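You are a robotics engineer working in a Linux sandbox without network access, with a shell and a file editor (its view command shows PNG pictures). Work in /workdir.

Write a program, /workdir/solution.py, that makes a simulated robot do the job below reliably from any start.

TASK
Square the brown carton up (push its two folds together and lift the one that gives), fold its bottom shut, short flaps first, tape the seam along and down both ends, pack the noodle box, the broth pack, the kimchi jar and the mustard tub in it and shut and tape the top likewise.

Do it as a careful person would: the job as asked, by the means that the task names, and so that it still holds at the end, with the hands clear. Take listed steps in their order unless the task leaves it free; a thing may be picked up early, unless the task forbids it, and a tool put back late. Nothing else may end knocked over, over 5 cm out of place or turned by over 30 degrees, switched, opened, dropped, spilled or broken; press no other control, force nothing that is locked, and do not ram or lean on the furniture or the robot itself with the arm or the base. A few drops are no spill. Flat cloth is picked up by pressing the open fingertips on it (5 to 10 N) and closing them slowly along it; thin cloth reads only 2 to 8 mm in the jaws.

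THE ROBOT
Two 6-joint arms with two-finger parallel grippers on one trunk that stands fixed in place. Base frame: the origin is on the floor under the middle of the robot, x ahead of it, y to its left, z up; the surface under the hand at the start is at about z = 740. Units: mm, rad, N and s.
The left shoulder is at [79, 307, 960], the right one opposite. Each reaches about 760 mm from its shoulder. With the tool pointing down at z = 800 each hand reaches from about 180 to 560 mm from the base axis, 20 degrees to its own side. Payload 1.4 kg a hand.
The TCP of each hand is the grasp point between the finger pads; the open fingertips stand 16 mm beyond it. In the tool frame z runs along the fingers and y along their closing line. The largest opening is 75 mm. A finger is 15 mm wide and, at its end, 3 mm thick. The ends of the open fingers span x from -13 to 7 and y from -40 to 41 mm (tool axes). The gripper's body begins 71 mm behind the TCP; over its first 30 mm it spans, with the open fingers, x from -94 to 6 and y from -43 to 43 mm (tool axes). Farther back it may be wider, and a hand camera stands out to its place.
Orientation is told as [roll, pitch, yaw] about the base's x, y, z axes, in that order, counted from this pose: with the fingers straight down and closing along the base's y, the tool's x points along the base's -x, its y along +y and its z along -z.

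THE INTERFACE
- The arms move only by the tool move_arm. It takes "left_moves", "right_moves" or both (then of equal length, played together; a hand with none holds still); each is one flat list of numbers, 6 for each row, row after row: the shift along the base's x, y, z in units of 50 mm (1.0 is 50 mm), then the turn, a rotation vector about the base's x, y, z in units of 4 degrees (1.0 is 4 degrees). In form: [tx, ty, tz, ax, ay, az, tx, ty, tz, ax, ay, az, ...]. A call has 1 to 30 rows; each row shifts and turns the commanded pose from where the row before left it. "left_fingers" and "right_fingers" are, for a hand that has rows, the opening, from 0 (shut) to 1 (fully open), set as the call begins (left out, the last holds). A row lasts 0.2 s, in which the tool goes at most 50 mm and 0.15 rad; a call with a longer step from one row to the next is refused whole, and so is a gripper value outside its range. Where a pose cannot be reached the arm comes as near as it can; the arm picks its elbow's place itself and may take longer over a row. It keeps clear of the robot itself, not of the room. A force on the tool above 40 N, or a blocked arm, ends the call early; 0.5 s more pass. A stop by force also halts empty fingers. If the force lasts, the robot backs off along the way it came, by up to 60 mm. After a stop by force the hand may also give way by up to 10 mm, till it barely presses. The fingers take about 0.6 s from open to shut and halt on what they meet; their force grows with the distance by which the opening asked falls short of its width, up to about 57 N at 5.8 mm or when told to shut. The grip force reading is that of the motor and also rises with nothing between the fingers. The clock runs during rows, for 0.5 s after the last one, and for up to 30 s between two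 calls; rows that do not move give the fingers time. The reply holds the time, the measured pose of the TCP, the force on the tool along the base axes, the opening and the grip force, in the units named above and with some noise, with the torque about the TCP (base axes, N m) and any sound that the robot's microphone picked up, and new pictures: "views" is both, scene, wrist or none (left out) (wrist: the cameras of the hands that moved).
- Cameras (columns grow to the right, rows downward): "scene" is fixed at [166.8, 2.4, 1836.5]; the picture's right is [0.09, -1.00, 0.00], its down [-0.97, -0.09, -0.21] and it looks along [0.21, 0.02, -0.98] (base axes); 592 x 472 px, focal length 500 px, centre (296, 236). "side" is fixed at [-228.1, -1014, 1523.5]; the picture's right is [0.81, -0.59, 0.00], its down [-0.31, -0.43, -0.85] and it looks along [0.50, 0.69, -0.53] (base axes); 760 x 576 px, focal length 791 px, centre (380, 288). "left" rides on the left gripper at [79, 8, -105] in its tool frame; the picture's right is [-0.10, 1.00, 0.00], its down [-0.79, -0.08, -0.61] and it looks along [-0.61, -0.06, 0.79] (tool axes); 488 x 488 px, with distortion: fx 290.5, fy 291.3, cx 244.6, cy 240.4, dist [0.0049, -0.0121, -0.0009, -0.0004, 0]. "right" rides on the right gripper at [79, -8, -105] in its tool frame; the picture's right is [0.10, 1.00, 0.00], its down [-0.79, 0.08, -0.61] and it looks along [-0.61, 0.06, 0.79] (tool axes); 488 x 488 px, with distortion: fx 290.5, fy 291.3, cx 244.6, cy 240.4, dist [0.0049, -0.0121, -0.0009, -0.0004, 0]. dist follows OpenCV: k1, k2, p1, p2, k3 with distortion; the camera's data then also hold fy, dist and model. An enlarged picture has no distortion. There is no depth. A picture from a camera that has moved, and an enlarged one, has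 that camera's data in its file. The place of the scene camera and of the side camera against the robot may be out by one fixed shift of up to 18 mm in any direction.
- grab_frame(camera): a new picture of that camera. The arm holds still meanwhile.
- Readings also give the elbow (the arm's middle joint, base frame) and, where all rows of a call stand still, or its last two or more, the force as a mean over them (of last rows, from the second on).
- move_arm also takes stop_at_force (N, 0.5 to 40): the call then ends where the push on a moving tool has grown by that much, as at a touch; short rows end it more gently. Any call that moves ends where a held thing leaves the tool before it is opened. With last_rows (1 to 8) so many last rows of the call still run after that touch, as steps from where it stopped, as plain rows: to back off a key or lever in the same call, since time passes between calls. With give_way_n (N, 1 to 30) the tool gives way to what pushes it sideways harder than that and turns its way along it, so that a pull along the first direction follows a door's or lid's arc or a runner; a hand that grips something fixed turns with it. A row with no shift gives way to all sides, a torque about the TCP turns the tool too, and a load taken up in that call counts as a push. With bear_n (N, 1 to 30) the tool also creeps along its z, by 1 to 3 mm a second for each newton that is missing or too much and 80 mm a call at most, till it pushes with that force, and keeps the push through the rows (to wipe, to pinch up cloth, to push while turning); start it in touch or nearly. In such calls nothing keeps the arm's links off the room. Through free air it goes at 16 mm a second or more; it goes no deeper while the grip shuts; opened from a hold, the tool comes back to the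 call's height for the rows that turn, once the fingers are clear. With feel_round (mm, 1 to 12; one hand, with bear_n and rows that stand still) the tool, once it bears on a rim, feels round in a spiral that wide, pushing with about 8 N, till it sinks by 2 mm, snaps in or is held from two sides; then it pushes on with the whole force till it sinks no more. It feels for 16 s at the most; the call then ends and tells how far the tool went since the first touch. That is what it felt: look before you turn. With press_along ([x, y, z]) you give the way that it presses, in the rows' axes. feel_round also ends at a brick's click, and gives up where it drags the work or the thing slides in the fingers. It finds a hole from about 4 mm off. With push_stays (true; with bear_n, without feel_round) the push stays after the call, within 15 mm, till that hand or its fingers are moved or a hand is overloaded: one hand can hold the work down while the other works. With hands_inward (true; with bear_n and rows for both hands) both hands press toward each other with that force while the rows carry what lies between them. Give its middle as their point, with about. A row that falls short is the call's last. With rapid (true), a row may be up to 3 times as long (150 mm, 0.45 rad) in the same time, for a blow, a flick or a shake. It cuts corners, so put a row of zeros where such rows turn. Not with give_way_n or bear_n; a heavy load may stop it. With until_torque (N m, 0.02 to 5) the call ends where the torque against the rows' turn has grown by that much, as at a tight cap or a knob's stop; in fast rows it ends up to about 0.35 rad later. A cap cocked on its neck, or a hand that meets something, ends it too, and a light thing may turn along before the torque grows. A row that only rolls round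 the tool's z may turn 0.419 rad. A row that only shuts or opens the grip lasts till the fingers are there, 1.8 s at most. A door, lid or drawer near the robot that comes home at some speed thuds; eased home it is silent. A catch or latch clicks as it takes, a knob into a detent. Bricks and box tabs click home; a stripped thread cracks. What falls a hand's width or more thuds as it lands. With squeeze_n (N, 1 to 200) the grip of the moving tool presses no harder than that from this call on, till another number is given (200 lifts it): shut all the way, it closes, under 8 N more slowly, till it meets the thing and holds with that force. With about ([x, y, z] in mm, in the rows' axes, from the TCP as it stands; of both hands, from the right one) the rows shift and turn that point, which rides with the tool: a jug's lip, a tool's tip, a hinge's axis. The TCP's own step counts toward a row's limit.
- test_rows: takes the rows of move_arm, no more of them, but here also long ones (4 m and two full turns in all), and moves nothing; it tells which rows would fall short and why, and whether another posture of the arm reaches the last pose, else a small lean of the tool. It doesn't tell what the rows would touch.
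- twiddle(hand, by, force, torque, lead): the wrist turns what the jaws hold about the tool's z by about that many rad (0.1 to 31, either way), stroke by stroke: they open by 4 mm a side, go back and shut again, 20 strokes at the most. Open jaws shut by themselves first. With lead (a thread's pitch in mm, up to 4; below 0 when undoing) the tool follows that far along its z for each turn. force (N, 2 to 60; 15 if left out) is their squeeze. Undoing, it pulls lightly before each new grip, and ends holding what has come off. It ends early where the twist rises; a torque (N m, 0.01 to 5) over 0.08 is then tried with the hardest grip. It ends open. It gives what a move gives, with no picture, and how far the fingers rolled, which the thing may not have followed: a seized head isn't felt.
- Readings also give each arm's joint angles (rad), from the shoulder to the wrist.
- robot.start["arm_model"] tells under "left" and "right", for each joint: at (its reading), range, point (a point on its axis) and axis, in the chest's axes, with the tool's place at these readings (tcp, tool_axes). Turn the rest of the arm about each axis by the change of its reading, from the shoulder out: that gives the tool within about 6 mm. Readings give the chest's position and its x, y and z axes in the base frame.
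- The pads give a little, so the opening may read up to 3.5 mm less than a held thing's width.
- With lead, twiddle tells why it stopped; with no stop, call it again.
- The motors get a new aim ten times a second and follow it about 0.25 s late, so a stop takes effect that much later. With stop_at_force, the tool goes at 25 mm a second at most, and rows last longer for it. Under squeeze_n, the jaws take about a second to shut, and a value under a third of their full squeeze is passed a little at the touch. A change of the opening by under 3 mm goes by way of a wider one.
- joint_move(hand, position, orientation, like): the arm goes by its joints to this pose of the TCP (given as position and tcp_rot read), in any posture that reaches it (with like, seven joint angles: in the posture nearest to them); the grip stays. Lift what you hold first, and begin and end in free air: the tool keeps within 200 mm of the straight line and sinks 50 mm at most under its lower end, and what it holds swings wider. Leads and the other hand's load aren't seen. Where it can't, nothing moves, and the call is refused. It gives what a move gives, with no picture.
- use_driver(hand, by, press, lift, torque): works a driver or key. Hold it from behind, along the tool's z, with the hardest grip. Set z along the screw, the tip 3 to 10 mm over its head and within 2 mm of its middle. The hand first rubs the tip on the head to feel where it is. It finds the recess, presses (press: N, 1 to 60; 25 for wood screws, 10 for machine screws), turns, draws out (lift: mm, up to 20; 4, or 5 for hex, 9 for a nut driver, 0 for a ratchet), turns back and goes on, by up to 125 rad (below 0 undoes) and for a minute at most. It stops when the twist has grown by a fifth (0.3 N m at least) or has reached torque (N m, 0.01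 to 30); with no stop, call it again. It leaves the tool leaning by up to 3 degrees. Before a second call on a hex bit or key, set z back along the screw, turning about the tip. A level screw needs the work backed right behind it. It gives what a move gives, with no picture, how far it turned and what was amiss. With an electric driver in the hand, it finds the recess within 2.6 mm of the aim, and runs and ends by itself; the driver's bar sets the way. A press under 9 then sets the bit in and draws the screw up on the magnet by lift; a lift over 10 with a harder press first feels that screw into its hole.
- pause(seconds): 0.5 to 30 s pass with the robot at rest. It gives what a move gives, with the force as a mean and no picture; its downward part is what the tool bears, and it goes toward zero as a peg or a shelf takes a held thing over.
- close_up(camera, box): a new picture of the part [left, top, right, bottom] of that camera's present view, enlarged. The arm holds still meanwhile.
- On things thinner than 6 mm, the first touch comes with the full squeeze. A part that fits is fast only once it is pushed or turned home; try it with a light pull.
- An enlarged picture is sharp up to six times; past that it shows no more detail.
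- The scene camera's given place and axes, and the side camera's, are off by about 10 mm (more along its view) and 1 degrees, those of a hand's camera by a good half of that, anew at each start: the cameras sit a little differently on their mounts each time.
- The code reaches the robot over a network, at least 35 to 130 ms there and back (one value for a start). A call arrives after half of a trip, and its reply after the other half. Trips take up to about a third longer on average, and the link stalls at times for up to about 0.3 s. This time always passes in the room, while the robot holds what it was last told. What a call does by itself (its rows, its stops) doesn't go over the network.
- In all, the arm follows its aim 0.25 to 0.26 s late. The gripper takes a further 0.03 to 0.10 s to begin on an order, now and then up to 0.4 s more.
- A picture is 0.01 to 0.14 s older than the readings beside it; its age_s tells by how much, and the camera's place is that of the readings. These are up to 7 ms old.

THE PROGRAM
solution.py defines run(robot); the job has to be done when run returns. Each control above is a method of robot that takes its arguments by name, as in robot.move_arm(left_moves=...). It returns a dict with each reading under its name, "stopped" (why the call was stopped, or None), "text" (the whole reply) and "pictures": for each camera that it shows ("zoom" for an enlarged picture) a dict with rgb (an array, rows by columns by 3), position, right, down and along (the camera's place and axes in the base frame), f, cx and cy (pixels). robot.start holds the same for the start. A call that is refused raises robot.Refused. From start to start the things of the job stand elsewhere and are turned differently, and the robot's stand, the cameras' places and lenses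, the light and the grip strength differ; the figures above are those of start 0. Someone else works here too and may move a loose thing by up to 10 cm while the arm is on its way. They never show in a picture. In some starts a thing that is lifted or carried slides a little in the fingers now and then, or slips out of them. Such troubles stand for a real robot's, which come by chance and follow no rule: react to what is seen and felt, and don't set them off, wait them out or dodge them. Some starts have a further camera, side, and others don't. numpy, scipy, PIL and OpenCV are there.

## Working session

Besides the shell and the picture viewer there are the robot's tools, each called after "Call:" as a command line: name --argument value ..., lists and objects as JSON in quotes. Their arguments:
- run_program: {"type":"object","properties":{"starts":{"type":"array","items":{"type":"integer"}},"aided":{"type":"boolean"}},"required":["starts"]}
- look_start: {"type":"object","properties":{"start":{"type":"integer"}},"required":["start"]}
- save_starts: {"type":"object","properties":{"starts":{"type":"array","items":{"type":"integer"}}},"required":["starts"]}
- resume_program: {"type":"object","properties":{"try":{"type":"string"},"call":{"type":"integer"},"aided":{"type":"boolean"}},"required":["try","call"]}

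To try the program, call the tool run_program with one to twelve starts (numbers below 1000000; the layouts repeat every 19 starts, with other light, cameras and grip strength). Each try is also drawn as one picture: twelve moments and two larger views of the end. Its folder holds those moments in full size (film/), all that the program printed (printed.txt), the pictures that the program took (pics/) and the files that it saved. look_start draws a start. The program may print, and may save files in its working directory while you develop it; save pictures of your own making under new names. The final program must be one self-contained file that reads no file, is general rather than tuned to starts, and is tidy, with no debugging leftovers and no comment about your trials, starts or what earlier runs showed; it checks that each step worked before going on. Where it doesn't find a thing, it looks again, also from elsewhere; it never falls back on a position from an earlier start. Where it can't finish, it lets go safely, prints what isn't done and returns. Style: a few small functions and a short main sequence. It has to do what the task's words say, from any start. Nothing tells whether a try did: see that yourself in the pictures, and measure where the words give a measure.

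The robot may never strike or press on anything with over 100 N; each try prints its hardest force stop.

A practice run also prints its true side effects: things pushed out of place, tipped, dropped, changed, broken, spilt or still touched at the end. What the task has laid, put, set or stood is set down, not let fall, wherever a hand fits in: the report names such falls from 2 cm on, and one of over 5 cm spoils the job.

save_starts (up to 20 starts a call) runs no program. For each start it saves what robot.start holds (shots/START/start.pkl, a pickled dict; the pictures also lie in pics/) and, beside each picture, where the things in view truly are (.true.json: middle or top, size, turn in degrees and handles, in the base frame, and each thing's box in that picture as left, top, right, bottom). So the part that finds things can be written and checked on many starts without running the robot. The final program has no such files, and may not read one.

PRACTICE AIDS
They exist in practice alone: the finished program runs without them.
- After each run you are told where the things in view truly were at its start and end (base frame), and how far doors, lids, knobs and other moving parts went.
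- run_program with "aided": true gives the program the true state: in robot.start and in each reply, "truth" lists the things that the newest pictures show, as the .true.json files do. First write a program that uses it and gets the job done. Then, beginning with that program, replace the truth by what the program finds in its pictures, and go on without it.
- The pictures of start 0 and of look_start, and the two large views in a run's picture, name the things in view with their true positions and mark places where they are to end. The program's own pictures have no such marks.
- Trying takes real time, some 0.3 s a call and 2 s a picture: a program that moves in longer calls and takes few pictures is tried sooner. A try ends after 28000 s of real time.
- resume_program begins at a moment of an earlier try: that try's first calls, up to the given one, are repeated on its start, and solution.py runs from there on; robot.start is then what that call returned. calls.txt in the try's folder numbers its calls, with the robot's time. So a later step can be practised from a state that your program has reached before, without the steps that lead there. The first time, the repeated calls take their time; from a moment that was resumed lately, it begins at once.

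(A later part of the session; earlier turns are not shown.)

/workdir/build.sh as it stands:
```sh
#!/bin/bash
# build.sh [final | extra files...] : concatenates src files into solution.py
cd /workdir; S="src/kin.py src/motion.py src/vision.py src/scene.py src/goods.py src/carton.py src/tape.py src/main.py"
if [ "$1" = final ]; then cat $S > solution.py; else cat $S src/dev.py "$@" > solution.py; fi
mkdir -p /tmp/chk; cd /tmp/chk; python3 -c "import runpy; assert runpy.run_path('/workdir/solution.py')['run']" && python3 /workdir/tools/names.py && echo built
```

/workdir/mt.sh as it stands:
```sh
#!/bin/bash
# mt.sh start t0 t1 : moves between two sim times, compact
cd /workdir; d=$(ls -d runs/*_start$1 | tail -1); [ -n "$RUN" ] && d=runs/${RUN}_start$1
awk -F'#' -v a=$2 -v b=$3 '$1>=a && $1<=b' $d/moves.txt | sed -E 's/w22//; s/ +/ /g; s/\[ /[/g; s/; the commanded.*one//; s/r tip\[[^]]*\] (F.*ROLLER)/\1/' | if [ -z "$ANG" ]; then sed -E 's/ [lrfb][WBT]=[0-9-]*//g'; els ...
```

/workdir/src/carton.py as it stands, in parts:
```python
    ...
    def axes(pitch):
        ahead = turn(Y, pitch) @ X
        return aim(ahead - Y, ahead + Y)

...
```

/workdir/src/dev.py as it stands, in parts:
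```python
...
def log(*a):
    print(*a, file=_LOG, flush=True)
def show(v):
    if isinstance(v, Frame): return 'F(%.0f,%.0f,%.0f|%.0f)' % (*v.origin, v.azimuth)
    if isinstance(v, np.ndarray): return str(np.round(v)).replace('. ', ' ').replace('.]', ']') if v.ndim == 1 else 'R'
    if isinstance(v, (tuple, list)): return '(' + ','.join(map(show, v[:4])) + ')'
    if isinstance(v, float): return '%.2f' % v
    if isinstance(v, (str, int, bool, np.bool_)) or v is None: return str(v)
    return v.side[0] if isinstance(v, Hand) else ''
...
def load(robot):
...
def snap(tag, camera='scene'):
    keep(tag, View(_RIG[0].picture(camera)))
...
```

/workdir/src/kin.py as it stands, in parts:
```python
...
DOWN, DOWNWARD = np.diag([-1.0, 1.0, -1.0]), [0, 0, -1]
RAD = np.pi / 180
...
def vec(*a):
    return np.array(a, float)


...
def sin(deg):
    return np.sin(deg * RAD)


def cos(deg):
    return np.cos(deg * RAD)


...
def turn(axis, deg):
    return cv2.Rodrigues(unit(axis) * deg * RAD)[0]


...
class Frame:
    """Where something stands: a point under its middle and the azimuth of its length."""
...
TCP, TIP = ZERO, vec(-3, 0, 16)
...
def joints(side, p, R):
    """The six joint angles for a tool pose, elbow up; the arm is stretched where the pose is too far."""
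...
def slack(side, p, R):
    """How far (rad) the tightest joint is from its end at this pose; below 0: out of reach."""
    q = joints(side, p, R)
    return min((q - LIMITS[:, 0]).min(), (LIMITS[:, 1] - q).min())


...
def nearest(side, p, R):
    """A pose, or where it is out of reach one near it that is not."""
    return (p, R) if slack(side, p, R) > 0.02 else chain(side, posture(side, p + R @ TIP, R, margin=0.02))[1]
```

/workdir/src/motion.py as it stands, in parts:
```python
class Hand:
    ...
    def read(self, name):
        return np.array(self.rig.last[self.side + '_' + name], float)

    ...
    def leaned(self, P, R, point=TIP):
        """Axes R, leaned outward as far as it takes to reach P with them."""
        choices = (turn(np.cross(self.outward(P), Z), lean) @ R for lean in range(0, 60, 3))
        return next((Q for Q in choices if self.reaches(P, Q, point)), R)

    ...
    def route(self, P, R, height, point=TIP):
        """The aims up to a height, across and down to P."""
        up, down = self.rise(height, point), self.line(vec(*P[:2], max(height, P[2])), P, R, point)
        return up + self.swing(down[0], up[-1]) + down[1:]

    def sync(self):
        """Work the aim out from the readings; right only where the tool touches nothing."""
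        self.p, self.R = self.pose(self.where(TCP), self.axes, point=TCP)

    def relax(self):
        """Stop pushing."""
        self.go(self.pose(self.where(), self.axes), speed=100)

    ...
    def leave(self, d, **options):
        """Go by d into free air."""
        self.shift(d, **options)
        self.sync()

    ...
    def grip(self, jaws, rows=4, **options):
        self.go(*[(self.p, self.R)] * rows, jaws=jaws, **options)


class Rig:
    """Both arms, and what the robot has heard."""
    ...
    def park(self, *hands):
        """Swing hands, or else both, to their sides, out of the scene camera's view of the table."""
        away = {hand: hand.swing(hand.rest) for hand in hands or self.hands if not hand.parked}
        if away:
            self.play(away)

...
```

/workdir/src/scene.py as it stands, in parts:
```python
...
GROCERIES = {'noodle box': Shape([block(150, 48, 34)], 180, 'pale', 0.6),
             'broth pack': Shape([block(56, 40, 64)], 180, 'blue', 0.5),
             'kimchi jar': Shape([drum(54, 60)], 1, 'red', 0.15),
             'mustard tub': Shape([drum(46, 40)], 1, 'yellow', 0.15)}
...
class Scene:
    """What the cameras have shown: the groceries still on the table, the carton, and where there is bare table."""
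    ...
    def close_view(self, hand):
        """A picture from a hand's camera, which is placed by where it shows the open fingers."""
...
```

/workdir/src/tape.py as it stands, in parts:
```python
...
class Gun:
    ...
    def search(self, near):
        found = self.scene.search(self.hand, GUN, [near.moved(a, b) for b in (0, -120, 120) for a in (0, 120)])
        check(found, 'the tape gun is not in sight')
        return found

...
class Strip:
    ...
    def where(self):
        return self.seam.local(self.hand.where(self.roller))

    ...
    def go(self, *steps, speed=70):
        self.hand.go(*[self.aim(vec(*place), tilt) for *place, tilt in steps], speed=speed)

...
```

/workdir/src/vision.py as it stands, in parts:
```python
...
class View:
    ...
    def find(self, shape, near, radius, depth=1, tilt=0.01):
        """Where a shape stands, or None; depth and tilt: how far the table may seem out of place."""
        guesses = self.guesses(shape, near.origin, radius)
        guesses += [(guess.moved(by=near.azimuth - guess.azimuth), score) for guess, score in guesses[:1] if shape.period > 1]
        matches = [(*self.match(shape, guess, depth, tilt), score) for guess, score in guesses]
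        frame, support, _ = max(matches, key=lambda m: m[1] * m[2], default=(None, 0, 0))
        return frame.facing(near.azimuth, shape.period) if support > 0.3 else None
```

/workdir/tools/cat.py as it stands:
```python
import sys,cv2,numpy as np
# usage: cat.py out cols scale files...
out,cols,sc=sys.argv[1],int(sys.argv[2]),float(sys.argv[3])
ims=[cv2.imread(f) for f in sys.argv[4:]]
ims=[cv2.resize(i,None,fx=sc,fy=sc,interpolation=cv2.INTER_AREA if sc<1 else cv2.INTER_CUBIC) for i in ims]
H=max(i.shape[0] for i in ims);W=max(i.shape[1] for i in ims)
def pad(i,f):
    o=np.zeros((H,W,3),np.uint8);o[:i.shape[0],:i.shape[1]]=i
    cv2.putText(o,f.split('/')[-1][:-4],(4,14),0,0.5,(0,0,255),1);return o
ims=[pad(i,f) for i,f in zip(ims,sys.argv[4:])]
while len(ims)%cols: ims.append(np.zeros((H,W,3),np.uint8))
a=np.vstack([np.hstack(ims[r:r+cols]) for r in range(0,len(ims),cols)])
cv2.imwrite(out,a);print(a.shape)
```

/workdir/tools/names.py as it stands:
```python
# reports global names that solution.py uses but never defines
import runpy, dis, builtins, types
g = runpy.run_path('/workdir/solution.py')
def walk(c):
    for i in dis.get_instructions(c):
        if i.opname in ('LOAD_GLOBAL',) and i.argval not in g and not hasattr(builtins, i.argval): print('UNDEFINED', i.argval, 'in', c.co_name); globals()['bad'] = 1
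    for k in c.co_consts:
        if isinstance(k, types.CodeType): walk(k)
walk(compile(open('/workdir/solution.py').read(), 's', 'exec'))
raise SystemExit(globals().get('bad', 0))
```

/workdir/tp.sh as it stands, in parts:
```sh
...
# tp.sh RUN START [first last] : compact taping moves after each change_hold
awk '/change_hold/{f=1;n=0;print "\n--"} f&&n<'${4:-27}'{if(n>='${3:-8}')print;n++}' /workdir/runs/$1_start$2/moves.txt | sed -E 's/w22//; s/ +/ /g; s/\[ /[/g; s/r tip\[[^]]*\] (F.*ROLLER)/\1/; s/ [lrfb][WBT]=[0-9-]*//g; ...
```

View /workdir/view/a.png

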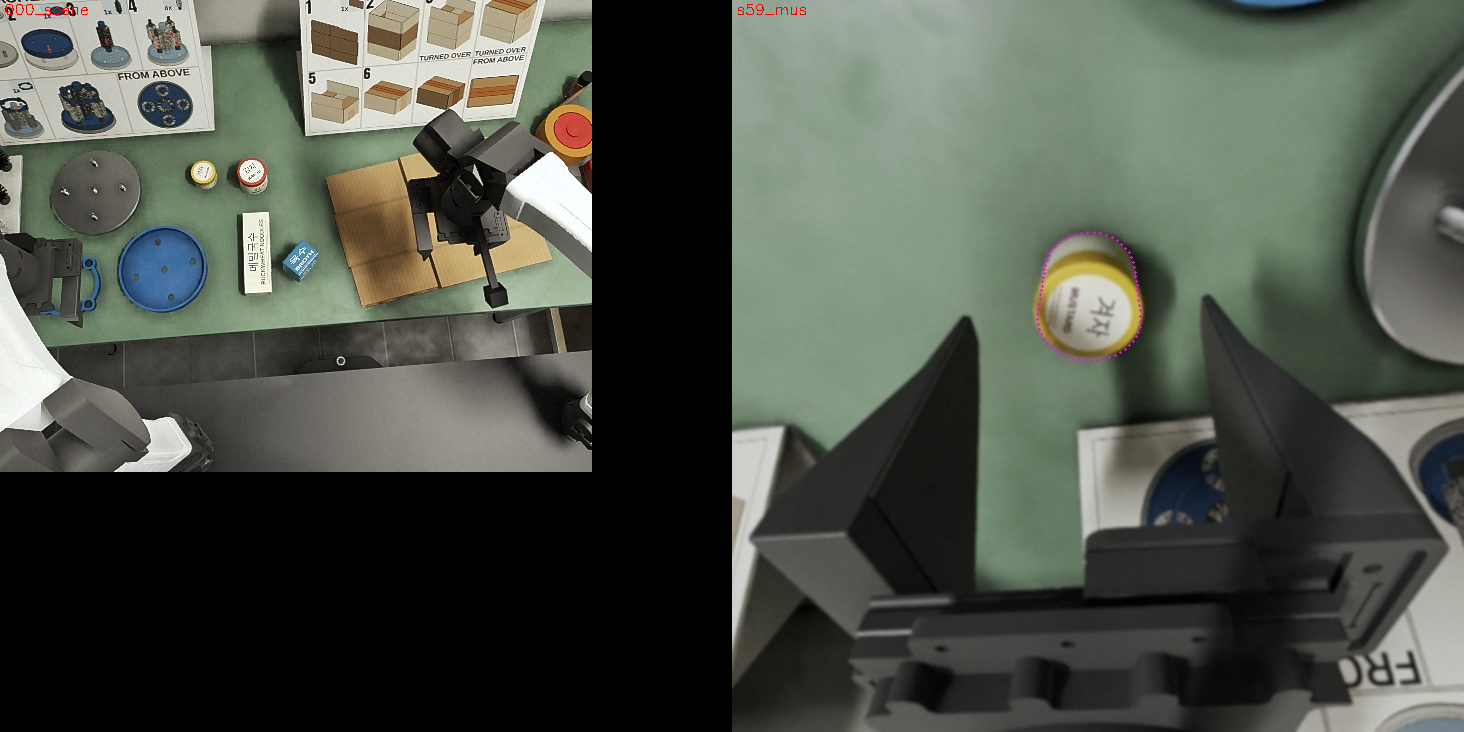

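```bash
cd /workdir && python3 - <<'E'
import json,numpy as np
c=json.load(open('shots/14/pics/000_scene.json')); print(c)
A=np.column_stack([c[k] for k in('right','down','along')]); f=c['f']
ray=lambda u,v:A@np.array([(u-c['cx'])/f,(v-c['cy'])/f,1])
n1=np.cross(ray(305.5,133),ray(301,0)); n2=np.cross(ray(516,117),ray(537,0)); d=np.cross(n1,n2); print(d/d[2])
n1=np.cross(ray(214.5,130),ray(197,0)); 
o=np.array(c['position'])
for uv in((305.5,133),(516,117),(214.5,130),(0,143)):
    r=ray(*uv); print(o+r*(740-o[2])/r[2])
E
```

```text
{'position': [132.7, 144.7, 1770.8], 'right': [-0.0913, -0.9958, 0.0], 'down': [-0.9601, 0.0881, -0.2653], 'along': [0.2642, -0.0242, -0.9642], 'f': 577.2, 'cx': 296.0, 'cy': 236.0, 'age_s': 0.09}
[ 0.8724113  -0.02597406  1.        ]
[620.66321903  81.39110601 740.        ]
[ 617.03528401 -333.48149495  740.        ]
[643.22425807 257.5520759  740.        ]
[653.67912684 673.01464941 740.        ]
```

```bash
cd /workdir && ls runs/071_start33/ | grep -v jpg; ls runs/071_start33/pics | tail -4; cat runs/071_start33/pics/$(ls runs/071_start33/pics | grep left.json | tail -1); echo; tail -8 runs/071_start33/calls.txt | cut -c1-200; python3 - <<'E'
import json,numpy as np
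c=json.load(open('shots/14/pics/000_scene.json'))
A=np.column_stack([c[k] for k in('right','down','along')]); f=c['f']
ray=lambda u,v:A@np.array([(u-c['cx'])/f,(v-c['cy'])/f,1])
n1=np.cross(ray(214.5,130),ray(197,0)); print(-n1[2]/n1[0], n1)
E
```

```text
calls.txt
film
film.png
log.txt
moves.txt
pics
printed.txt
solution.py
451_left.json
451_left.png
457_scene.json
457_scene.png
{"position": [461.9, 283.9, 944.0], "right": [0.0934, 0.9956, 0.0073], "down": [0.7189, -0.0725, 0.6913], "along": [0.6887, -0.0593, -0.7225], "f": 290.5, "cx": 244.6, "cy": 240.4, "fy": 291.3, "dist": [0.0049, -0.0121, -0.0009, -0.0004, 0], "model": "radial", "age_s": 0.036}
411 932.2 s move_arm
412 932.2 s grab_frame
413 933.9 s pause
414 934.7 s move_arm
415 936.1 s move_arm
416 937.3 s move_arm
417 938.9 s move_arm
418 939.0 s grab_frame
1.1160698256669666 [ 0.01546315 -0.22758837 -0.01725796]
```

```bash
cd /workdir && ls runs/071_start33/film | tr '\n' ' '; RUN=071 W=220 ./mt.sh 33 895 945 | tail -12; grep -n " l tip" runs/071_start33/moves.txt | tail -22 | cut -c1-130; python3 tools/cat.py view/a.png 2 1 runs/071_start33/film/$(ls runs/071_start33/film | tail -1) runs/071_start33/pics/457_scene.png
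```

```text
00_0s.png 01_42s.png 02_82s.png 03_156s.png 04_220s.png 05_315s.png 06_449s.png 07_524s.png 08_606s.png 09_736s.png 10_832s.png 11_939s.png 899#402 grip r tip[361 -171 822] F[0 0 -1] w53 BOX[403 -173 797 92]
902#403 grip r tip[361 -171 808] F[0 0 -1] w53 
904#404 grip r tip[361 -171 794] F[1 0 -1] w53 
906#405 grip r tip[358 -171 792] F[-0 -0 3] w53 
908#406 grip r tip[357 -171 793] F[1 0 2] w63 
910#407 stow r tip[360 -171 964] F[-0 -1 -0] w63 BOX[403 -173 797 92]
913#408 look r tip[181 -534 1005] F[-0 -1 1] w63 BOX[480 -167 797 92]
932#411 pick_up l tip[557 276 833] F[-4 1 -1] w75 BOX[403 -173 797 92]
935#414 relax l tip[567 275 832] F[3 0 -1] w75 
936#415 grip l tip[571 274 835] F[-2 0 -2] w75 
937#416 shift l tip[597 273 875] F[-18 0 -8] w75 SLACK-0.19 
939#417 back_off l tip[603 273 984] F[-2 0 -2] w75 stopped in row 3 (left hand): the force on the tool passed its limit at 40 N (the readings are from after the stop); the commanded BOX[480 -167 797 92]
301:822#369 pick_up l tip[550 175 816] F[ 3 -2  2] w74  
302:824#372 relax l tip[554 175 819] F[-1  0 -0] w74  
303:826#373 grip l tip[554 175 819] F[-1  0  0] w74  
304:827#374 shift l tip[549 176 865] F[-2  0 -1] w74  
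305:828#375 back_off l tip[544 177 989] F[ 2 -0  1] w74  BOX[ 403 -173  797   92] rW=88 lW=88 fT=-9
306:832#376 back_off l tip[ 178  534 1005] F[0 1 0] w74  BOX[ 480 -167  797   92] rW=88
307:847#378 pick_up l tip[528 184 850] F[ 2 -1 -0] w74  BOX[ 480 -167  797   92] lW=88 fT=-9
308:849#380 pick_up l tip[550 174 812] F[ 2 -1  0] w74  
309:850#382 pick_up l tip[542 176 783] F[ 3 -0  0] w74  
310:853#383 grip l tip[541 176 783] F[-1  1 -0] w53  
311:857#384 move_aside l tip[429  84 796] F[ 0  0 -0] w53  
312:859#385 grip l tip[427  84 781] F[-0 -0  3] w53  
313:861#386 grip l tip[426  84 781] F[-1  0  5] w53  
314:863#387 grip l tip[428  84 778] F[-2  1  0] w63  
315:864#388 shift l tip[427  85 821] F[-1  0  0] w63  
316:865#389 move_aside l tip[428  84 875] F[-1  1  0] w63  
317:869#390 look l tip[ 179  534 1008] F[0 0 0] w63  BOX[ 480 -167  797   92] rW=88
333:932#411 pick_up l tip[557 276 833] F[-4  1 -1] w75  BOX[ 403 -173  797   92] rW=88 lW=88
334:935#414 relax l tip[567 275 832] F[ 3  0 -1] w75  
335:936#415 grip l tip[571 274 835] F[-2  0 -2] w75  
336:937#416 shift l tip[597 273 875] F[-18   0  -8] w75 SLACK-0.19  
337:939#417 back_off l tip[603 273 984] F[-2  0 -2] w75 stopped in row 3 (left hand): the force on the tool passed its limit at 40
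(472, 1280, 3)
```

View /workdir/view/a.png

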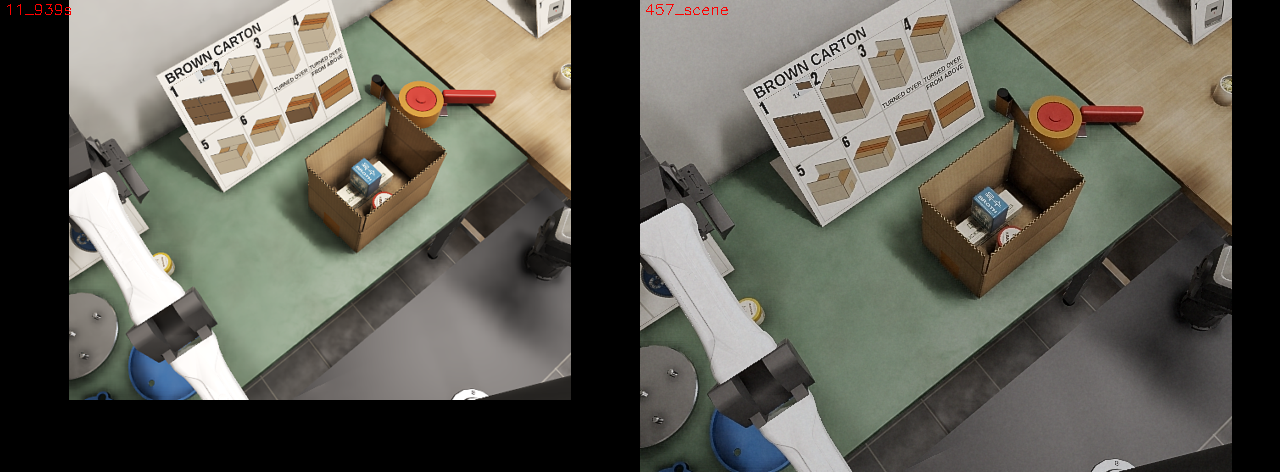

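```bash
cd /workdir && cat > exp/far.py <<'E'
@guarded
def run(robot):
    scene = Scene(Rig(robot)); rig = scene.rig; hand = rig.left
    rig.park()
    def rep(tag):
        q = np.delete(hand.read('joint angles'), 2)
        log(tag, show(hand.where()), 'cmd', show(hand.p + hand.R @ TIP), 'F', show(hand.read('force')), 'q', np.round(q / RAD), 'model', np.round(joints('left', hand.p, hand.R) / RAD))
    for P, lean in ((vec(545, 278, 831), None), (vec(520, 278, 831), None), (vec(545, 278, 831), 15), (vec(545, 278, 831), 25), (vec(531, 185, 813), None)):
        R = hand.leaned(P, DOWN) if lean is None else turn(Y, -lean) @ DOWN
        hand.go(*hand.route(P, R, 875), jaws=75); rep('at')
        hand.grip(None); rep('still')
        f = scene.close_view(hand).find(GROCERIES['mustard tub'], Frame(545, 278), 130, 20, 3)
        if lean is None and P[0] == 545: snap('scene')
        hand.relax(); rep('relax')
        hand.leave(-30 * hand.axes[:, 2], speed=100); rep('left')
        rig.park(); hand.sync()
E
./build.sh exp/far.py
```

```text
built
```

Call:
run_program --starts '[33]' --aided true

```text
start 33: the program ran to its end; ended at 60 s after 32 calls; force stops 0; side effects: none; picture: runs/072_start33/film.png
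truly, at the start (base frame, mm): brown carton middle [421.0, -81.0, 742.0], turned -80.0 degrees; noodle box middle [388.0, 186.0, 757.0], turned -2.0 degrees; brown carton inside top [373.0, -90.0, 818.0], turned -80.0 degrees; broth pack middle [364.0, 107.0, 772.0], turned -45.0 degrees; kimchi jar middle [534.0, 184.0, 770.0], turned -59.0 degrees; mustard tub middle [548.0, 276.0, 760.0], turned -20.0 degrees; brown carton left bottom flap middle [327.0, -62.0, 748.0], turned to 0.0 degrees (shut 90.0, open 0.0); brown carton front bottom flap middle [329.0, -97.0, 742.0], turned to 0.0 degrees (shut 90.0, open 0.0); tie ring middle [358.0, 535.0, 746.0], turned -45.0 degrees; brown carton left wall middle [416.0, -47.0, 748.0], turned to 2.0 degrees (shut 90.0, open 0.0); splash pan middle [375.0, 360.0, 749.0], turned -78.0 degrees; brown carton back bottom flap middle [354.0, -245.0, 751.0], turned to 0.0 degrees (shut 90.0, open 0.0); brown carton right bottom flap middle [364.0, -279.0, 744.0], turned to -0.0 degrees (shut 90.0, open 0.0); brown carton back wall middle [447.0, -229.0, 751.0], turned to 178.0 degrees (shut 90.0, open 0.0); brown carton left top flap middle [504.0, -32.0, 748.0], turned to 0.0 degrees (shut 90.0, open 0.0); brown carton front top flap middle [514.0, -66.0, 742.0], turned to 0.0 degrees (shut 90.0, open 0.0)
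truly, at the end (base frame, mm): brown carton middle [421.0, -81.0, 742.0], turned -80.0 degrees; noodle box middle [388.0, 186.0, 757.0], turned -2.0 degrees; brown carton inside top [373.0, -90.0, 818.0], turned -80.0 degrees; broth pack middle [364.0, 107.0, 772.0], turned -45.0 degrees; kimchi jar middle [534.0, 184.0, 770.0], turned -59.0 degrees; mustard tub middle [548.0, 276.0, 760.0], turned -20.0 degrees; tie ring middle [358.0, 535.0, 746.0], turned -45.0 degrees; splash pan middle [375.0, 360.0, 749.0], turned -78.0 degrees; kimchi pot middle [165.0, -795.0, 763.0], turned -90.0 degrees; pickled radish pot middle [255.0, -795.0, 763.0], turned -90.0 degrees; bean sprout pot middle [345.0, -795.0, 763.0], turned -90.0 degrees; brown carton right bottom flap middle [364.0, -279.0, 744.0], turned to -0.0 degrees (shut 90.0, open 0.0); brown carton back bottom flap middle [354.0, -245.0, 751.0], turned to 0.0 degrees (shut 90.0, open 0.0); black bean pot middle [165.0, -885.0, 763.0], turned -90.0 degrees; cup washer foot middle [535.0, 485.0, 759.0], turned -90.0 degrees; seaweed pot middle [255.0, -885.0, 763.0], turned -90.0 degrees
truly, parts that move: brown carton left bottom flap turns from 90 (shut) to 0 (open) degrees: 0 at the start, 0 to 0 on the way, 0 at the end; brown carton front bottom flap turns from 90 (shut) to 0 (open) degrees: 0 at the start, 0 to 0 on the way, 0 at the end; brown carton left wall turns from 90 (shut) to 0 (open) degrees: 2 at the start, 2 to 2 on the way, 2 at the end; brown carton back bottom flap turns from 90 (shut) to 0 (open) degrees: 0 at the start, 0 to 0 on the way, 0 at the end; brown carton right bottom flap turns from 90 (shut) to 0 (open) degrees: -0 at the start, -0 to -0 on the way, -0 at the end; brown carton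 back wall turns from 90 (shut) to 0 (open) degrees: 178 at the start, 178 to 178 on the way, 178 at the end; brown carton left top flap turns from 90 (shut) to 0 (open) degrees: 0 at the start, 0 to 0 on the way, 0 at the end; brown carton front top flap turns from 90 (shut) to 0 (open) degrees: 0 at the start, 0 to 0 on the way, 0 at the end
```

```bash
cd /workdir && cat runs/072_start33/log.txt | sed -E 's/ +/ /g; s/\. / /g'
```

```text
at [548 277 828] cmd [545 278 831] F [-4 0 -2] q [ 3 65 35 76 90 3.] model [-2 66 18 92 0 -2.]
still [549 277 828] cmd [545 278 831] F [-2 -0 -1] q [ 3 65 34 76 90 3.] model [-2 66 18 92 0 -2.]
 10#4 wrist mustard F(567,276,742|0) true ([548.0, 276.0, 760.0], -20.0, 0)
relax [553 276 827] cmd [549 277 828] F [-3 -0 -1] q [ 3 66 34 76 90 3.] model [-2 65 21 90 -0 -3.]
left [593 275 859] cmd [594 275 859] F [-3 -1 -2] q [ 3 66 27 73 90 3.] model [-2 65 15 85 -0 -3.]
at [517 277 828] cmd [520 278 831] F [-2 -0 -1] q [ 3 60 45 75 90 3.] model [-3 60 31 89 -0 -3.]
still [518 277 828] cmd [520 278 831] F [-1 0 -1] q [ 3 60 45 75 90 3.] model [-3 60 31 89 -0 -3.]
 22#11 wrist mustard F(563,276,740|0) true ([548.0, 276.0, 760.0], -20.0, 0)
relax [516 276 826] cmd [518 277 828] F [2 0 0] q [ 3 60 47 74 90 3.] model [-3 60 32 89 0 -2.]
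left [530 277 856] cmd [530 277 856] F [-4 0 -0] q [ 3 60 39 78 90 2.] model [-2 60 25 92 0 -2.]
at [542 276 833] cmd [545 278 831] F [-0 -0 -0] q [ 3 46 70 49 91 3.] model [-3 47 55 63 -1 -3.]
still [542 276 833] cmd [545 278 831] F [-0 0 -0] q [ 3 46 70 49 91 3.] model [-3 47 55 63 -1 -3.]
 32#17 wrist mustard F(564,273,743|-0) true ([548.0, 276.0, 760.0], -20.0, 0)
relax [540 275 833] cmd [542 276 833] F [ 1 -0 0] q [ 3 45 70 49 91 3.] model [-3 46 56 63 -1 -3.]
left [533 276 861] cmd [533 276 861] F [2 0 0] q [ 3 42 70 53 91 3.] model [-3 42 56 67 -1 -3.]
at [545 275 831] cmd [545 278 831] F [-0 -0 0] q [ 3 37 88 30 91 3.] model [-3 37 74 44 -1 -3.]
still [545 275 831] cmd [545 278 831] F [ 1 -0 0] q [ 3 37 88 30 91 3.] model [-3 37 74 44 -1 -3.]
 43#23 wrist mustard F(563,274,747|-0) true ([548.0, 276.0, 760.0], -20.0, 0)
relax [545 274 831] cmd [545 275 831] F [-1 0 1] q [ 3 37 88 30 91 3.] model [-3 37 74 44 -1 -3.]
left [533 274 858] cmd [533 274 858] F [ 3 -0 0] q [ 3 32 89 34 91 3.] model [-3 33 75 48 -1 -3.]
at [531 186 811] cmd [531 185 813] F [ 4 -2 1] q [12 65 40 72 90 13.] model [-13 65 25 87 0 -13.]
still [531 186 810] cmd [531 185 813] F [ 2 0 -0] q [12 65 40 72 90 13.] model [-13 65 25 87 0 -13.]
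 54#29 wrist mustard F(561,272,740|0) true ([548.0, 276.0, 760.0], -20.0, 0)
relax [532 185 809] cmd [531 186 810] F [ 2 -1 -0] q [12 65 39 72 90 13.] model [-13 65 26 86 0 -13.]
left [536 186 836] cmd [536 186 836] F [ 1 -0 -1] q [12 64 35 76 90 13.] model [-12 64 21 90 0 -13.]
```

```bash
cd /workdir && cat > /tmp/t.py <<'E'
exec(open('/workdir/tools/off.py').read())
R = turn(Y, -4) @ DOWN
for tip in (vec(549,277,828), vec(547,277,858), vec(547,277,843), vec(552,277,875)):
    p = tip - R @ TIP; q, Q = nearest('left', p, R)
    print(tip, slack('left', p, R), q + Q @ TIP, Q[:, 2]*57, joints('left', q, Q) / RAD)
E
python3 /tmp/t.py; cat runs/072_start33/moves.txt | head -8 | cut -c1-150
```

```text
[549. 277. 828.] 0.13565413284077174 [549. 277. 828.] [  4.    0.  -56.9] [-2.5 65.9 19.8 90.3 -0.2 -2.5]
[547. 277. 858.] -0.06727436958228716 [547. 277. 858.] [  4.5  -0.  -56.8] [-2.6 65.8 13.2 96.6 -0.2 -2.6]
[547. 277. 843.] 0.08679714878986819 [547. 277. 843.] [  4.    0.  -56.9] [-2.6 65.6 17.  93.4 -0.2 -2.6]
[552. 277. 875.] -0.21 [551.8 277.  874.9] [  6.8  -0.1 -56.6] [-2.5 63.7 13.2 96.2 -0.2 -2.5]
  4#1 run l tip[ 179  533 1007] F[ 0  0 -0] w75 | r tip[ 179 -534 1006] F[-0  0  1] w75  BOX[421 -81 742 100] 
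  9#2 run l tip[548 277 828] F[-4  0 -2] w75  BOX[421 -81 742 100] lW=2
 10#3 grip l tip[549 277 828] F[-2 -0 -1] w75  
 11#6 relax l tip[553 276 827] F[-3 -0 -1] w75  
 12#7 shift l tip[593 275 859] F[-3 -1 -2] w75 SLACK-0.01  
 16#8 run l tip[ 135  535 1006] F[0 1 0] w75  BOX[421 -81 742 100] 
 20#9 run l tip[517 277 828] F[-2 -0 -1] w75  BOX[421 -81 742 100] lW=2
 22#10 grip l tip[518 277 828] F[-1  0 -1] w75  
```

```bash
cd /workdir && sed -n '/SAVED step 11/,$p' runs/071_start28/log.txt | cut -c1-150 | head -24; RUN=071 ANG=1 W=190 ./mt.sh 28 850 968 | grep -v "^ *[0-9]*#[0-9]* \(grip\|sight\|lay\|release\|seize\|take\|look\|_traced\)" | head -40
```

```text
831#363 ======== SAVED step 11
859#369 find_carton (,,) -> F(406,-163,740|93) h190 misfit 1.1 rW=87 rT=94
859#369 fold_short_flaps 115.50 -> None 
860#370 ======== SAVED step 12
878#375 bend_long_flaps 115.50 None -> None 
882#377 find_carton (,,) -> F(404,-161,740|95) h165 misfit 1.3 rW=87 rT=94 bT=40
882#377 fold_long_flaps 115.50 -> None 
884#378 ======== SAVED step 13
900#384 swivel 115.50 F(400,-170,740|145) 9 -> None 
906#386 find_carton  -> F(409,-161,740|138) h165 misfit 1.4 bT=40
923#392 swivel 115.50 F(400,-170,740|145) 9 -> None 
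929#394 find_carton  -> F(406,-166,740|142) h165 misfit 1.5 bT=40
933#396   wrist red tape F(383,-574,745|43) true ([385.0, -580.0, 769.0], 45.0, 0)
935#398   wrist red tape F(383,-575,745|43) true ([385.0, -580.0, 769.0], 45.0, 0)
937#400   wrist red tape F(383,-575,744|43) true ([385.0, -580.0, 769.0], 45.0, 0)
938#402   wrist red tape F(384,-577,745|43) true ([385.0, -580.0, 769.0], 45.0, 0)
942#404 seize ([50  0 27],R) -> None F(384,-577,745|43) w21.9
944#405 take  -> None F(384,-577,745|43) w21.8
964#410 hold_both_flaps l F(406,-166,856|142) FAILED Failed the long flaps would not shut
967#413 tape 115.50 9 FAILED Failed stopped in row 3 (left hand): the held thing left the tool; the commanded pose is now the measured one
991#426 put_down  -> None F(384,-577,745|43) w59.8
1000#431 back_off  -> None 
1000#432 find_carton  -> F(388,-176,740|148) h119 misfit 1.2 bT=40
1018#439 swivel 115.50 F(400,-170,740|141) 9 -> None 
853#367 fold_short_flaps l tip[394 -5 972] F[1 -1 0] w50 | r tip[414 -326 971] F[-0 0 -0] w49 BOX[400 -166 797 93] rW=87 lW=87 lT=93 rT=94 fT=-8
866#371 bend_long_flaps l tip[509 -9 924] F[-0 1 1] w0 | r tip[293 -170 972] F[-0 -0 -1] w75 BOX[400 -166 797 93] rW=87 lW=87 lT=93 rT=94 fT=-8
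867#372 bend_long_flaps l tip[511 -157 911] F[-4 2 1] w0 | r tip[299 -169 910] F[0 0 1] w75 
871#373 g l tip[436 -162 863] F[-0 1 8] w0 | r tip[380 -162 866] F[1 0 6] w75 BOX[399 -166 797 95] rW=87 lW=87 lT=93 rT=94 fT=84 bT=73
878#375 bend_long_flaps l tip[477 -60 953] F[-1 1 0] w0 | r tip[330 -165 986] F[1 1 -1] w75 BOX[399 -166 797 95] rW=87 lW=87 lT=93 rT=94 fT=46 bT=40
888#379 swivel l tip[392 0 948] F[-2 1 -0] w0 | r tip[417 -318 942] F[1 0 0] w10 BOX[399 -166 797 95] rW=87 lW=87 lT=93 rT=94 fT=46 bT=40
889#380 squeeze l tip[394 -20 834] F[0 1 2] w0 | r tip[417 -300 828] F[-0 0 0] w0 
892#381 squeeze l tip[395 -54 837] F[-0 7 1] w0 | r tip[410 -273 828] F[-2 -8 -1] w0 BOX[398 -162 797 94] rW=87 lW=87 lT=93 rT=94 fT=46 bT=40
896#382 squeeze l tip[323 -92 835] F[-5 12 3] w0 | r tip[492 -237 828] F[4 -9 4] w0 BOX[408 -164 797 136] rW=87 lW=87 lT=92 rT=94 fT=46 bT=40
899#383 squeeze l tip[281 -89 829] F[-0 -0 -1] w0 | r tip[517 -251 827] F[-1 -0 -0] w0 BOX[405 -164 797 138] rW=87 lW=87 lT=92 rT=94 fT=46 bT=40
900#384 swivel l tip[269 -77 946] F[-0 -0 -0] w0 | r tip[531 -260 948] F[1 -1 0] w0 
912#387 swivel l tip[289 -54 944] F[-1 2 -1] w0 | r tip[528 -268 946] F[-2 -0 0] w0 BOX[405 -164 797 138] rW=87 lW=87 lT=92 rT=94 fT=46 bT=40
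913#388 squeeze l tip[306 -66 833] F[0 -2 1] w0 | r tip[512 -253 831] F[0 0 1] w0 
916#389 squeeze l tip[327 -85 834] F[-7 7 3] w0 | r tip[494 -236 831] F[8 -5 -1] w0 BOX[405 -165 797 138] rW=87 lW=87 lT=92 rT=94 fT=46 bT=40
919#390 squeeze l tip[323 -89 833] F[-6 11 3] w0 | r tip[493 -235 831] F[5 -6 1] w0 BOX[404 -166 797 138] rW=87 lW=88 lT=92 rT=94 fT=46 bT=40
922#391 squeeze l tip[284 -89 830] F[-0 -2 -0] w0 | r tip[518 -251 830] F[-1 0 -0] w0 BOX[402 -170 797 141] rW=87 lW=87 lT=92 rT=94 fT=46 bT=40
923#392 swivel l tip[269 -76 943] F[-1 1 -0] w0 | r tip[534 -263 946] F[-3 0 -1] w0 
953#407 tape F[1 0 -4] ROLLER[-67 191 178] 
958#408 hold_both_flaps l tip[389 -148 968] F[-2 2 -0] w75 BOX[402 -170 797 141] rW=87 lW=87 lT=92 rT=94 fT=46 bT=40
961#409 hold_both_flaps l tip[383 -136 854] F[2 0 5] w75 BOX[424 -112 797 148] lW=87 lT=99 rT=94 fT=46 bT=54
964#410 hold_both_flaps l tip[371 -124 833] F[1 -3 19] w58 BOX[423 -113 797 148] lW=87 lT=114 rT=94 fT=52 bT=40
965#411 go F[-1 -1 -3] ROLLER[-66 190 178] 
966#412 relax l tip[375 -125 838] F[1 0 2] w57 BOX[423 -113 797 148] lW=87 lT=113 rT=94 fT=51 bT=40
967#413 tape l tip[378 -123 863] F[0 1 8] w44 stopped in row 3 (left hand): the held thing left the tool BOX[422 -114 797 148] lW=87 lT=92 rT=94 fT=38 bT=40
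```

```bash
cd /workdir && python3 - <<'E'
import re,glob,numpy as np
for d in sorted(glob.glob('runs/07[01]_start*')):
    M=open(d+'/moves.txt').read().split('\n'); box=None; out=[]; n=0; ang=''
    for l in M:
        m=re.search(r'BOX\[ *(\S+) +(\S+) +(\S+) +(\S+)\](.*)',l)
        if m: box=np.array([float(x) for x in m.groups()[:4]]); ang=' '.join(re.findall(r'[fb][BT]=(\d+)',m[5]))
        if 'hold_both_flaps' in l and '_traced' not in l:
            tip=np.array(re.search(r'l tip\[(.*?)\]',l)[1].split(),float); n+=1
            if n%3==1: b0,t0,a0=box,tip,ang
            if n%3==0:
                a=np.radians(b0[3]); c=np.array([-np.sin(a),np.cos(a)])
                out.append('[%s] tip-box %+.0f shove %+.0f end %+.0f'%(a0,(t0[:2]-b0[:2])@c,(box[:2]-b0[:2])@c,(tip[:2]-box[:2])@c))
    if out: print(d[5:],' | '.join(out))
E
```

```text
070_start21 [45 46] tip-box -11 shove +1 end -14 | [] tip-box -8 shove +1 end -10
070_start25 [50 48] tip-box -12 shove +4 end -18
070_start26 [51 49] tip-box -71 shove -1 end -69 | [47 51] tip-box +79 shove +0 end +83
070_start28 [42 46] tip-box -2 shove -2 end -4
070_start29 [51 50] tip-box -10 shove +1 end -12 | [] tip-box -8 shove -7 end +3 | [] tip-box -7 shove -7 end +2 | [] tip-box -6 shove -7 end +2
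070_start31 [50 50] tip-box +0 shove -1 end +2
070_start32 [44 48] tip-box -9 shove -2 end -9 | [] tip-box -8 shove -1 end -6 | [] tip-box -11 shove -1 end -5
070_start33 [51 3] tip-box +2 shove +0 end +17 | [53] tip-box +1 shove +0 end +14 | [53] tip-box -2 shove +1 end +14 | [53] tip-box +2 shove -1 end +16
070_start34 [51 47] tip-box -5 shove +3 end -14 | [] tip-box -5 shove +8 end -21 | [] tip-box -6 shove +5 end -20
070_start35 [51 49] tip-box -83 shove +1 end -87
070_start38 [51 50] tip-box -4 shove +1 end -4 | [] tip-box -3 shove -3 end +5 | [] tip-box -0 shove -4 end +10 | [91] tip-box -3 shove -4 end +8
070_start39 [51 49] tip-box -4 shove +2 end -7 | [] tip-box -2 shove -5 end +10 | [91] tip-box -3 shove -4 end +10
071_start21 [45 46] tip-box -9 shove +1 end -14 | [53 53] tip-box -10 shove +1 end -13 | [46 44] tip-box -11 shove -77 end +63 | [] tip-box -8 shove -77 end +65
071_start25 [51 49] tip-box -12 shove +3 end -20
071_start28 [43 47] tip-box -6 shove -5 end -1 | [46 40] tip-box -9 shove -58 end +41 | [36 40] tip-box -5 shove -76 end +71 | [] tip-box -8 shove -76 end +70 | [] tip-box -6 shove -77 end +70 | [] tip-box -2 shove -77 end +71
071_start29 [51 49] tip-box -10 shove +3 end -14 | [49 51] tip-box -10 shove -78 end +68
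071_start32 [45 47] tip-box -9 shove -3 end -5 | [46 42] tip-box -10 shove -77 end +68 | [53 53] tip-box -12 shove -77 end +66 | [53 53] tip-box -12 shove -77 end +65 | [53 53] tip-box -13 shove -77 end +65 | [] tip-box -13 shove -77 end +64
071_start33 [53 46] tip-box +3 shove +4 end +2
071_start34 [51 46] tip-box -7 shove +4 end -18
071_start35 [51 48] tip-box -83 shove +4 end -89 | [46 51] tip-box +73 shove +0 end +72 | [53 53] tip-box +74 shove +0 end +71
071_start38 [51 50] tip-box -2 shove -1 end -3
071_start39 [51 49] tip-box -5 shove -3 end +0 | [] tip-box -1 shove -2 end +4 | [] tip-box -3 shove -4 end +6 | [49 51] tip-box -1 shove -78 end +79 | [53 53] tip-box -3 shove -78 end +78
071_start43 [50 45] tip-box -4 shove +16 end -27 | [53 53] tip-box -7 shove -2 end -5 | [53 53] tip-box -6 shove +0 end -8
```

```bash
cd /workdir && for d in runs/071_start*; do grep "hold_both_flaps" $d/moves.txt | grep -v _traced | sed -E 's/.*l tip\[ *[0-9-]+ +[0-9-]+ +([0-9]+)\] F\[ *\S+ +\S+ +(\S+)\].*/\1:\2/' | awk 'NR%3!=1{printf "%s%s",$0,(NR%3==0?" | ":",")}'; echo; done; RUN=071 W=150 ./mt.sh 39 400 445 | sed -E 's/^ ?[0-9]*#[0-9]* //' | tail -32
```

```text
937:10,922:22 | 936:9,921:23 | 866:10,849:20 | 855:10,844:24 | 
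936:11,920:22 | 
942:13,927:23 | 854:5,833:19 | 871:14,855:24 | 865:20,852:30 | 864:19,852:30 | 865:15,852:26 | 
936:9,921:22 | 863:8,848:19 | 

940:13,924:22 | 868:11,852:23 | 865:10,851:23 | 866:9,853:24 | 867:10,852:23 | 860:14,848:25 | 
950:22,937:34 | 
937:11,921:24 | 
940:12,922:22 | 867:11,852:24 | 865:10,850:23 | 
940:10,925:24 | 
940:12,926:26 | 938:18,926:29 | 938:16,926:28 | 868:12,853:24 | 866:13,853:24 | 
937:10,922:22 | 934:10,922:23 | 934:8,920:22 | 
go F[-1 1 -4] ROLLER[-162 -1 -55] BOX[408 -148 871 145]
bear F[4 -1 -2] ROLLER[-124 -1 -55] 
bear F[4 -3 -2] ROLLER[-123 -1 -54] 
roll F[6 -5 -4] ROLLER[-117 -1 -54] heard: rip BOX[408 -149 871 145]
roll F[6 -5 -6] ROLLER[-116 -1 -52] 
roll F[4 -3 -6] ROLLER[-116 -1 -41] 
roll F[6 -4 -6] ROLLER[-116 0 -30] heard: rip 
roll F[5 -4 -6] ROLLER[-116 -0 -20] 
roll F[6 -5 -6] ROLLER[-116 -0 -9] heard: rip 
gauge F[0 -0 -5] ROLLER[-120 -1 -8] BOX[408 -150 871 145]
go F[1 -0 -0] ROLLER[-102 -7 21] 
roll F[1 -1 2] ROLLER[-96 2 19] heard: rip 
roll F[-1 1 5] ROLLER[-97 1 19] BOX[408 -150 871 145]
roll F[0 -2 4] ROLLER[-91 -0 19] 
roll F[2 -0 3] ROLLER[-77 0 19] 
change_hold l tip[453 -74 968] F[-1 1 -1] w41 BOX[408 -152 871 146]
roll F[-1 -1 1] ROLLER[-60 1 20] 
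roll F[1 0 4] ROLLER[-45 1 20] 
roll F[1 -1 3] ROLLER[-32 0 20] 
roll F[1 0 2] ROLLER[-13 1 19] 
roll F[1 0 3] ROLLER[1 1 18] 
roll F[-0 1 3] ROLLER[14 1 17] heard: snap 
roll F[-0 -0 3] ROLLER[29 3 14] 
roll F[-1 0 4] ROLLER[41 2 11] BOX[408 -150 871 146]
roll F[0 -1 1] ROLLER[54 1 8] heard: rip BOX[408 -150 871 146]
lay_strip l tip[443 -133 927] F[2 -2 26] w41 BOX[408 -151 871 146]
roll F[1 -1 2] ROLLER[66 -1 7] heard: rip 
roll F[0 -1 1] ROLLER[82 -1 6] heard: rip 
roll F[-1 -1 3] ROLLER[98 -1 5] heard: rip 
go F[1 0 -4] ROLLER[99 -2 70] BOX[408 -151 871 146]
relax l tip[445 -142 941] F[-2 1 4] w41 
tape l tip[445 -141 1001] F[3 -2 0] w41 
```

```bash
cd /workdir && sed -n '/SAVED step 5/,/SAVED step 6/p' runs/071_start39/log.txt | grep -E "line_up|bear|gauge|rips|find_carton|down_last" | cut -c1-150; RUN=071 W=110 ./mt.sh 39 575 606 | sed -E 's/^ ?[0-9]*#[0-9]* //'
```

```text
332#139 find_carton  -> F(400,-143,740|146) h236 misfit 1.4 lB=98 rB=97 fB=51
390#168 bear r [ 437 -218  955] R [ 0  0 -6] [172  35  66] 6 -> [ 430 -216  955] 
391#169 gauge [-0 -0 -1] [ 0  0 14] -> None F(400,-143,927|146) roller[14  5  6] at[-64  43  14]
395#173 bear r [ 395 -281  909] R [1 2 0] [186  40  72] 4 -> [ 395 -272  910] 
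400#177 bear r [ 289 -211  909] R [1 2 0] [186  40  72] 4 -> [ 296 -197  910] 
401#178 line_up  -> None F(397,-146,927|143) roller[14  5  6] at[ 52 121 -18]
406#181 bear r [ 509 -231  873] R [-2  2  0] [186  40  72] 6 -> [ 496 -219  873] 
412#187 rips  -> 3 
413#188 gauge [1 0 0] [-124   -0   -0] -> None F(397,-146,927|143) roller[15  1  6] at[-124   -1   -8]
420#193 rips  -> 1 
440#207 rips  FAILED Failed the tape tore
478#226 find_carton  -> F(403,-143,740|147) h190 misfit 2.0 lB=98 rB=97 fB=90
500#234 find_carton  -> F(393,-155,740|141) h190 misfit 1.9 rW=87 lB=98 rB=96 fB=90
538#252 bear r [ 422 -233  955] R [ 0  0 -6] [172  35  66] 6 -> [ 419 -229  955] 
540#253 gauge [-0 -0 -1] [ 0  0 14] -> None F(393,-155,927|141) roller[14  5  5] at[-66  38  14]
544#256 bear r [ 374 -292  909] R [2 2 0] [186  40  72] 4 -> [ 372 -286  910] 
548#260 bear r [ 276 -212  909] R [2 2 0] [186  40  72] 4 -> [ 284 -200  909] 
549#261 line_up  -> None F(388,-160,927|136) roller[14  5  5] at[ 50 122 -20]
554#263 bear r [ 488 -258  873] R [-2  2  0] [186  40  72] 6 -> [ 478 -249  870] 
559#269 rips  -> 3 
560#270 gauge [1 0 0] [-124   -0   -0] -> None F(388,-160,927|136) roller[14  4  6] at[-124   -0   -8]
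568#275 rips  -> 2 
588#289 rips  -> 9 
589#290 gauge [-0 -0 -1] [ 0  0 14] -> None F(388,-160,927|136) roller[ 5 -5  2] at[92  1 14]
593#292 bear r [299 -73 912] R [ 1 -1  0] [176  30  68] 5 -> [295 -66 908] 
598#298 rips  -> 1 
601#300 down_last_end  FAILED Failed the tape gun ran off the carton
639#319 find_carton  -> F(403,-162,740|141) h190 misfit 2.3 rW=88 lB=98 rB=97 fB=90
678#337 bear r [ 432 -240  955] R [ 0  0 -6] [172  35  66] 6 -> [ 431 -238  955] 
679#338 gauge [-0 -0 -1] [ 0  0 14] -> None F(403,-162,927|141) roller[14  5  5] at[-70  38  13]
684#342 bear r [ 384 -299  909] R [2 2 0] [186  40  72] 4 -> [ 387 -289  909] 
689#346 bear r [ 286 -219  909] R [2 2 0] [186  40  72] 4 -> [ 298 -204  912] 
690#347 line_up  -> None F(402,-163,927|136) roller[14  5  5] at[ 47 122 -18]
694#349 bear r [ 503 -260  873] R [-2  2  0] [186  40  72] 6 -> [ 494 -250  871] 
700#355 rips  -> 3 
701#356 gauge [1 0 0] [-124   -0   -0] -> None F(402,-163,927|136) roller[14  4  5] at[-123    1   -8]
708#361 rips  -> 2 
728#375 rips  -> 9 
730#376 gauge [-0 -0 -1] [ 0  0 14] -> None F(402,-163,927|136) roller[ 7 -4  2] at[92  1 13]
734#378 bear r [310 -76 912] R [ 1 -1  0] [178  31  69] 5 -> [307 -65 908] 
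738#384 rips  -> 0 
745#390 rips  -> 3 
745#390 down_last_end  -> None F(396,-169,927|136) roller[ 7 -4  2] at[135   1 -55]
780#406 find_carton (,,,) -> F(413,-165,740|141) h190 misfit 2.4 rW=88 lB=98 rB=97 fB=90
roll F[1 -1 3] ROLLER[-13 2 15] heard: rip 
roll F[0 -1 1] ROLLER[1 2 13] 
roll F[1 -1 -0] ROLLER[13 2 11] heard: rip 
roll F[-0 -1 3] ROLLER[28 2 8] 
roll F[0 -1 1] ROLLER[42 -0 4] heard: rip 
roll F[1 0 2] ROLLER[57 -1 1] heard: rip 
lay_strip l tip[436 -155 927] F[-0 1 23] w41 BOX[406 -170 871 140]
roll F[0 -1 0] ROLLER[65 -0 0] 
roll F[0 -1 1] ROLLER[81 -0 -1] heard: rip 
roll F[1 -6 -0] ROLLER[92 4 -2] heard: rip BOX[406 -170 871 140]
gauge F[-0 -2 0] ROLLER[92 1 -0] BOX[406 -170 871 139]
go F[1 0 -4] ROLLER[145 0 -17] BOX[407 -169 871 139]
bear F[-2 3 -4] ROLLER[133 -3 -19] heard: rip 
roll F[-3 2 -4] ROLLER[132 2 -15] BOX[407 -169 871 139]
roll F[-4 4 -5] ROLLER[130 3 -13] BOX[407 -170 871 140]
roll F[-7 5 -2] ROLLER[130 -1 -22] BOX[407 -170 871 140]
roll F[-5 5 -3] ROLLER[131 -1 -32] 
roll F[-7 5 -2] ROLLER[131 -0 -43] 
roll F[-6 5 -2] ROLLER[131 -0 -54] 
go F[0 0 -5] ROLLER[142 -4 -15] 
roll F[0 -0 -5] ROLLER[102 20 12] heard: rip 
go F[-0 -0 -5] ROLLER[104 17 70] 
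relax l tip[440 -166 942] F[-3 2 4] w41 
```

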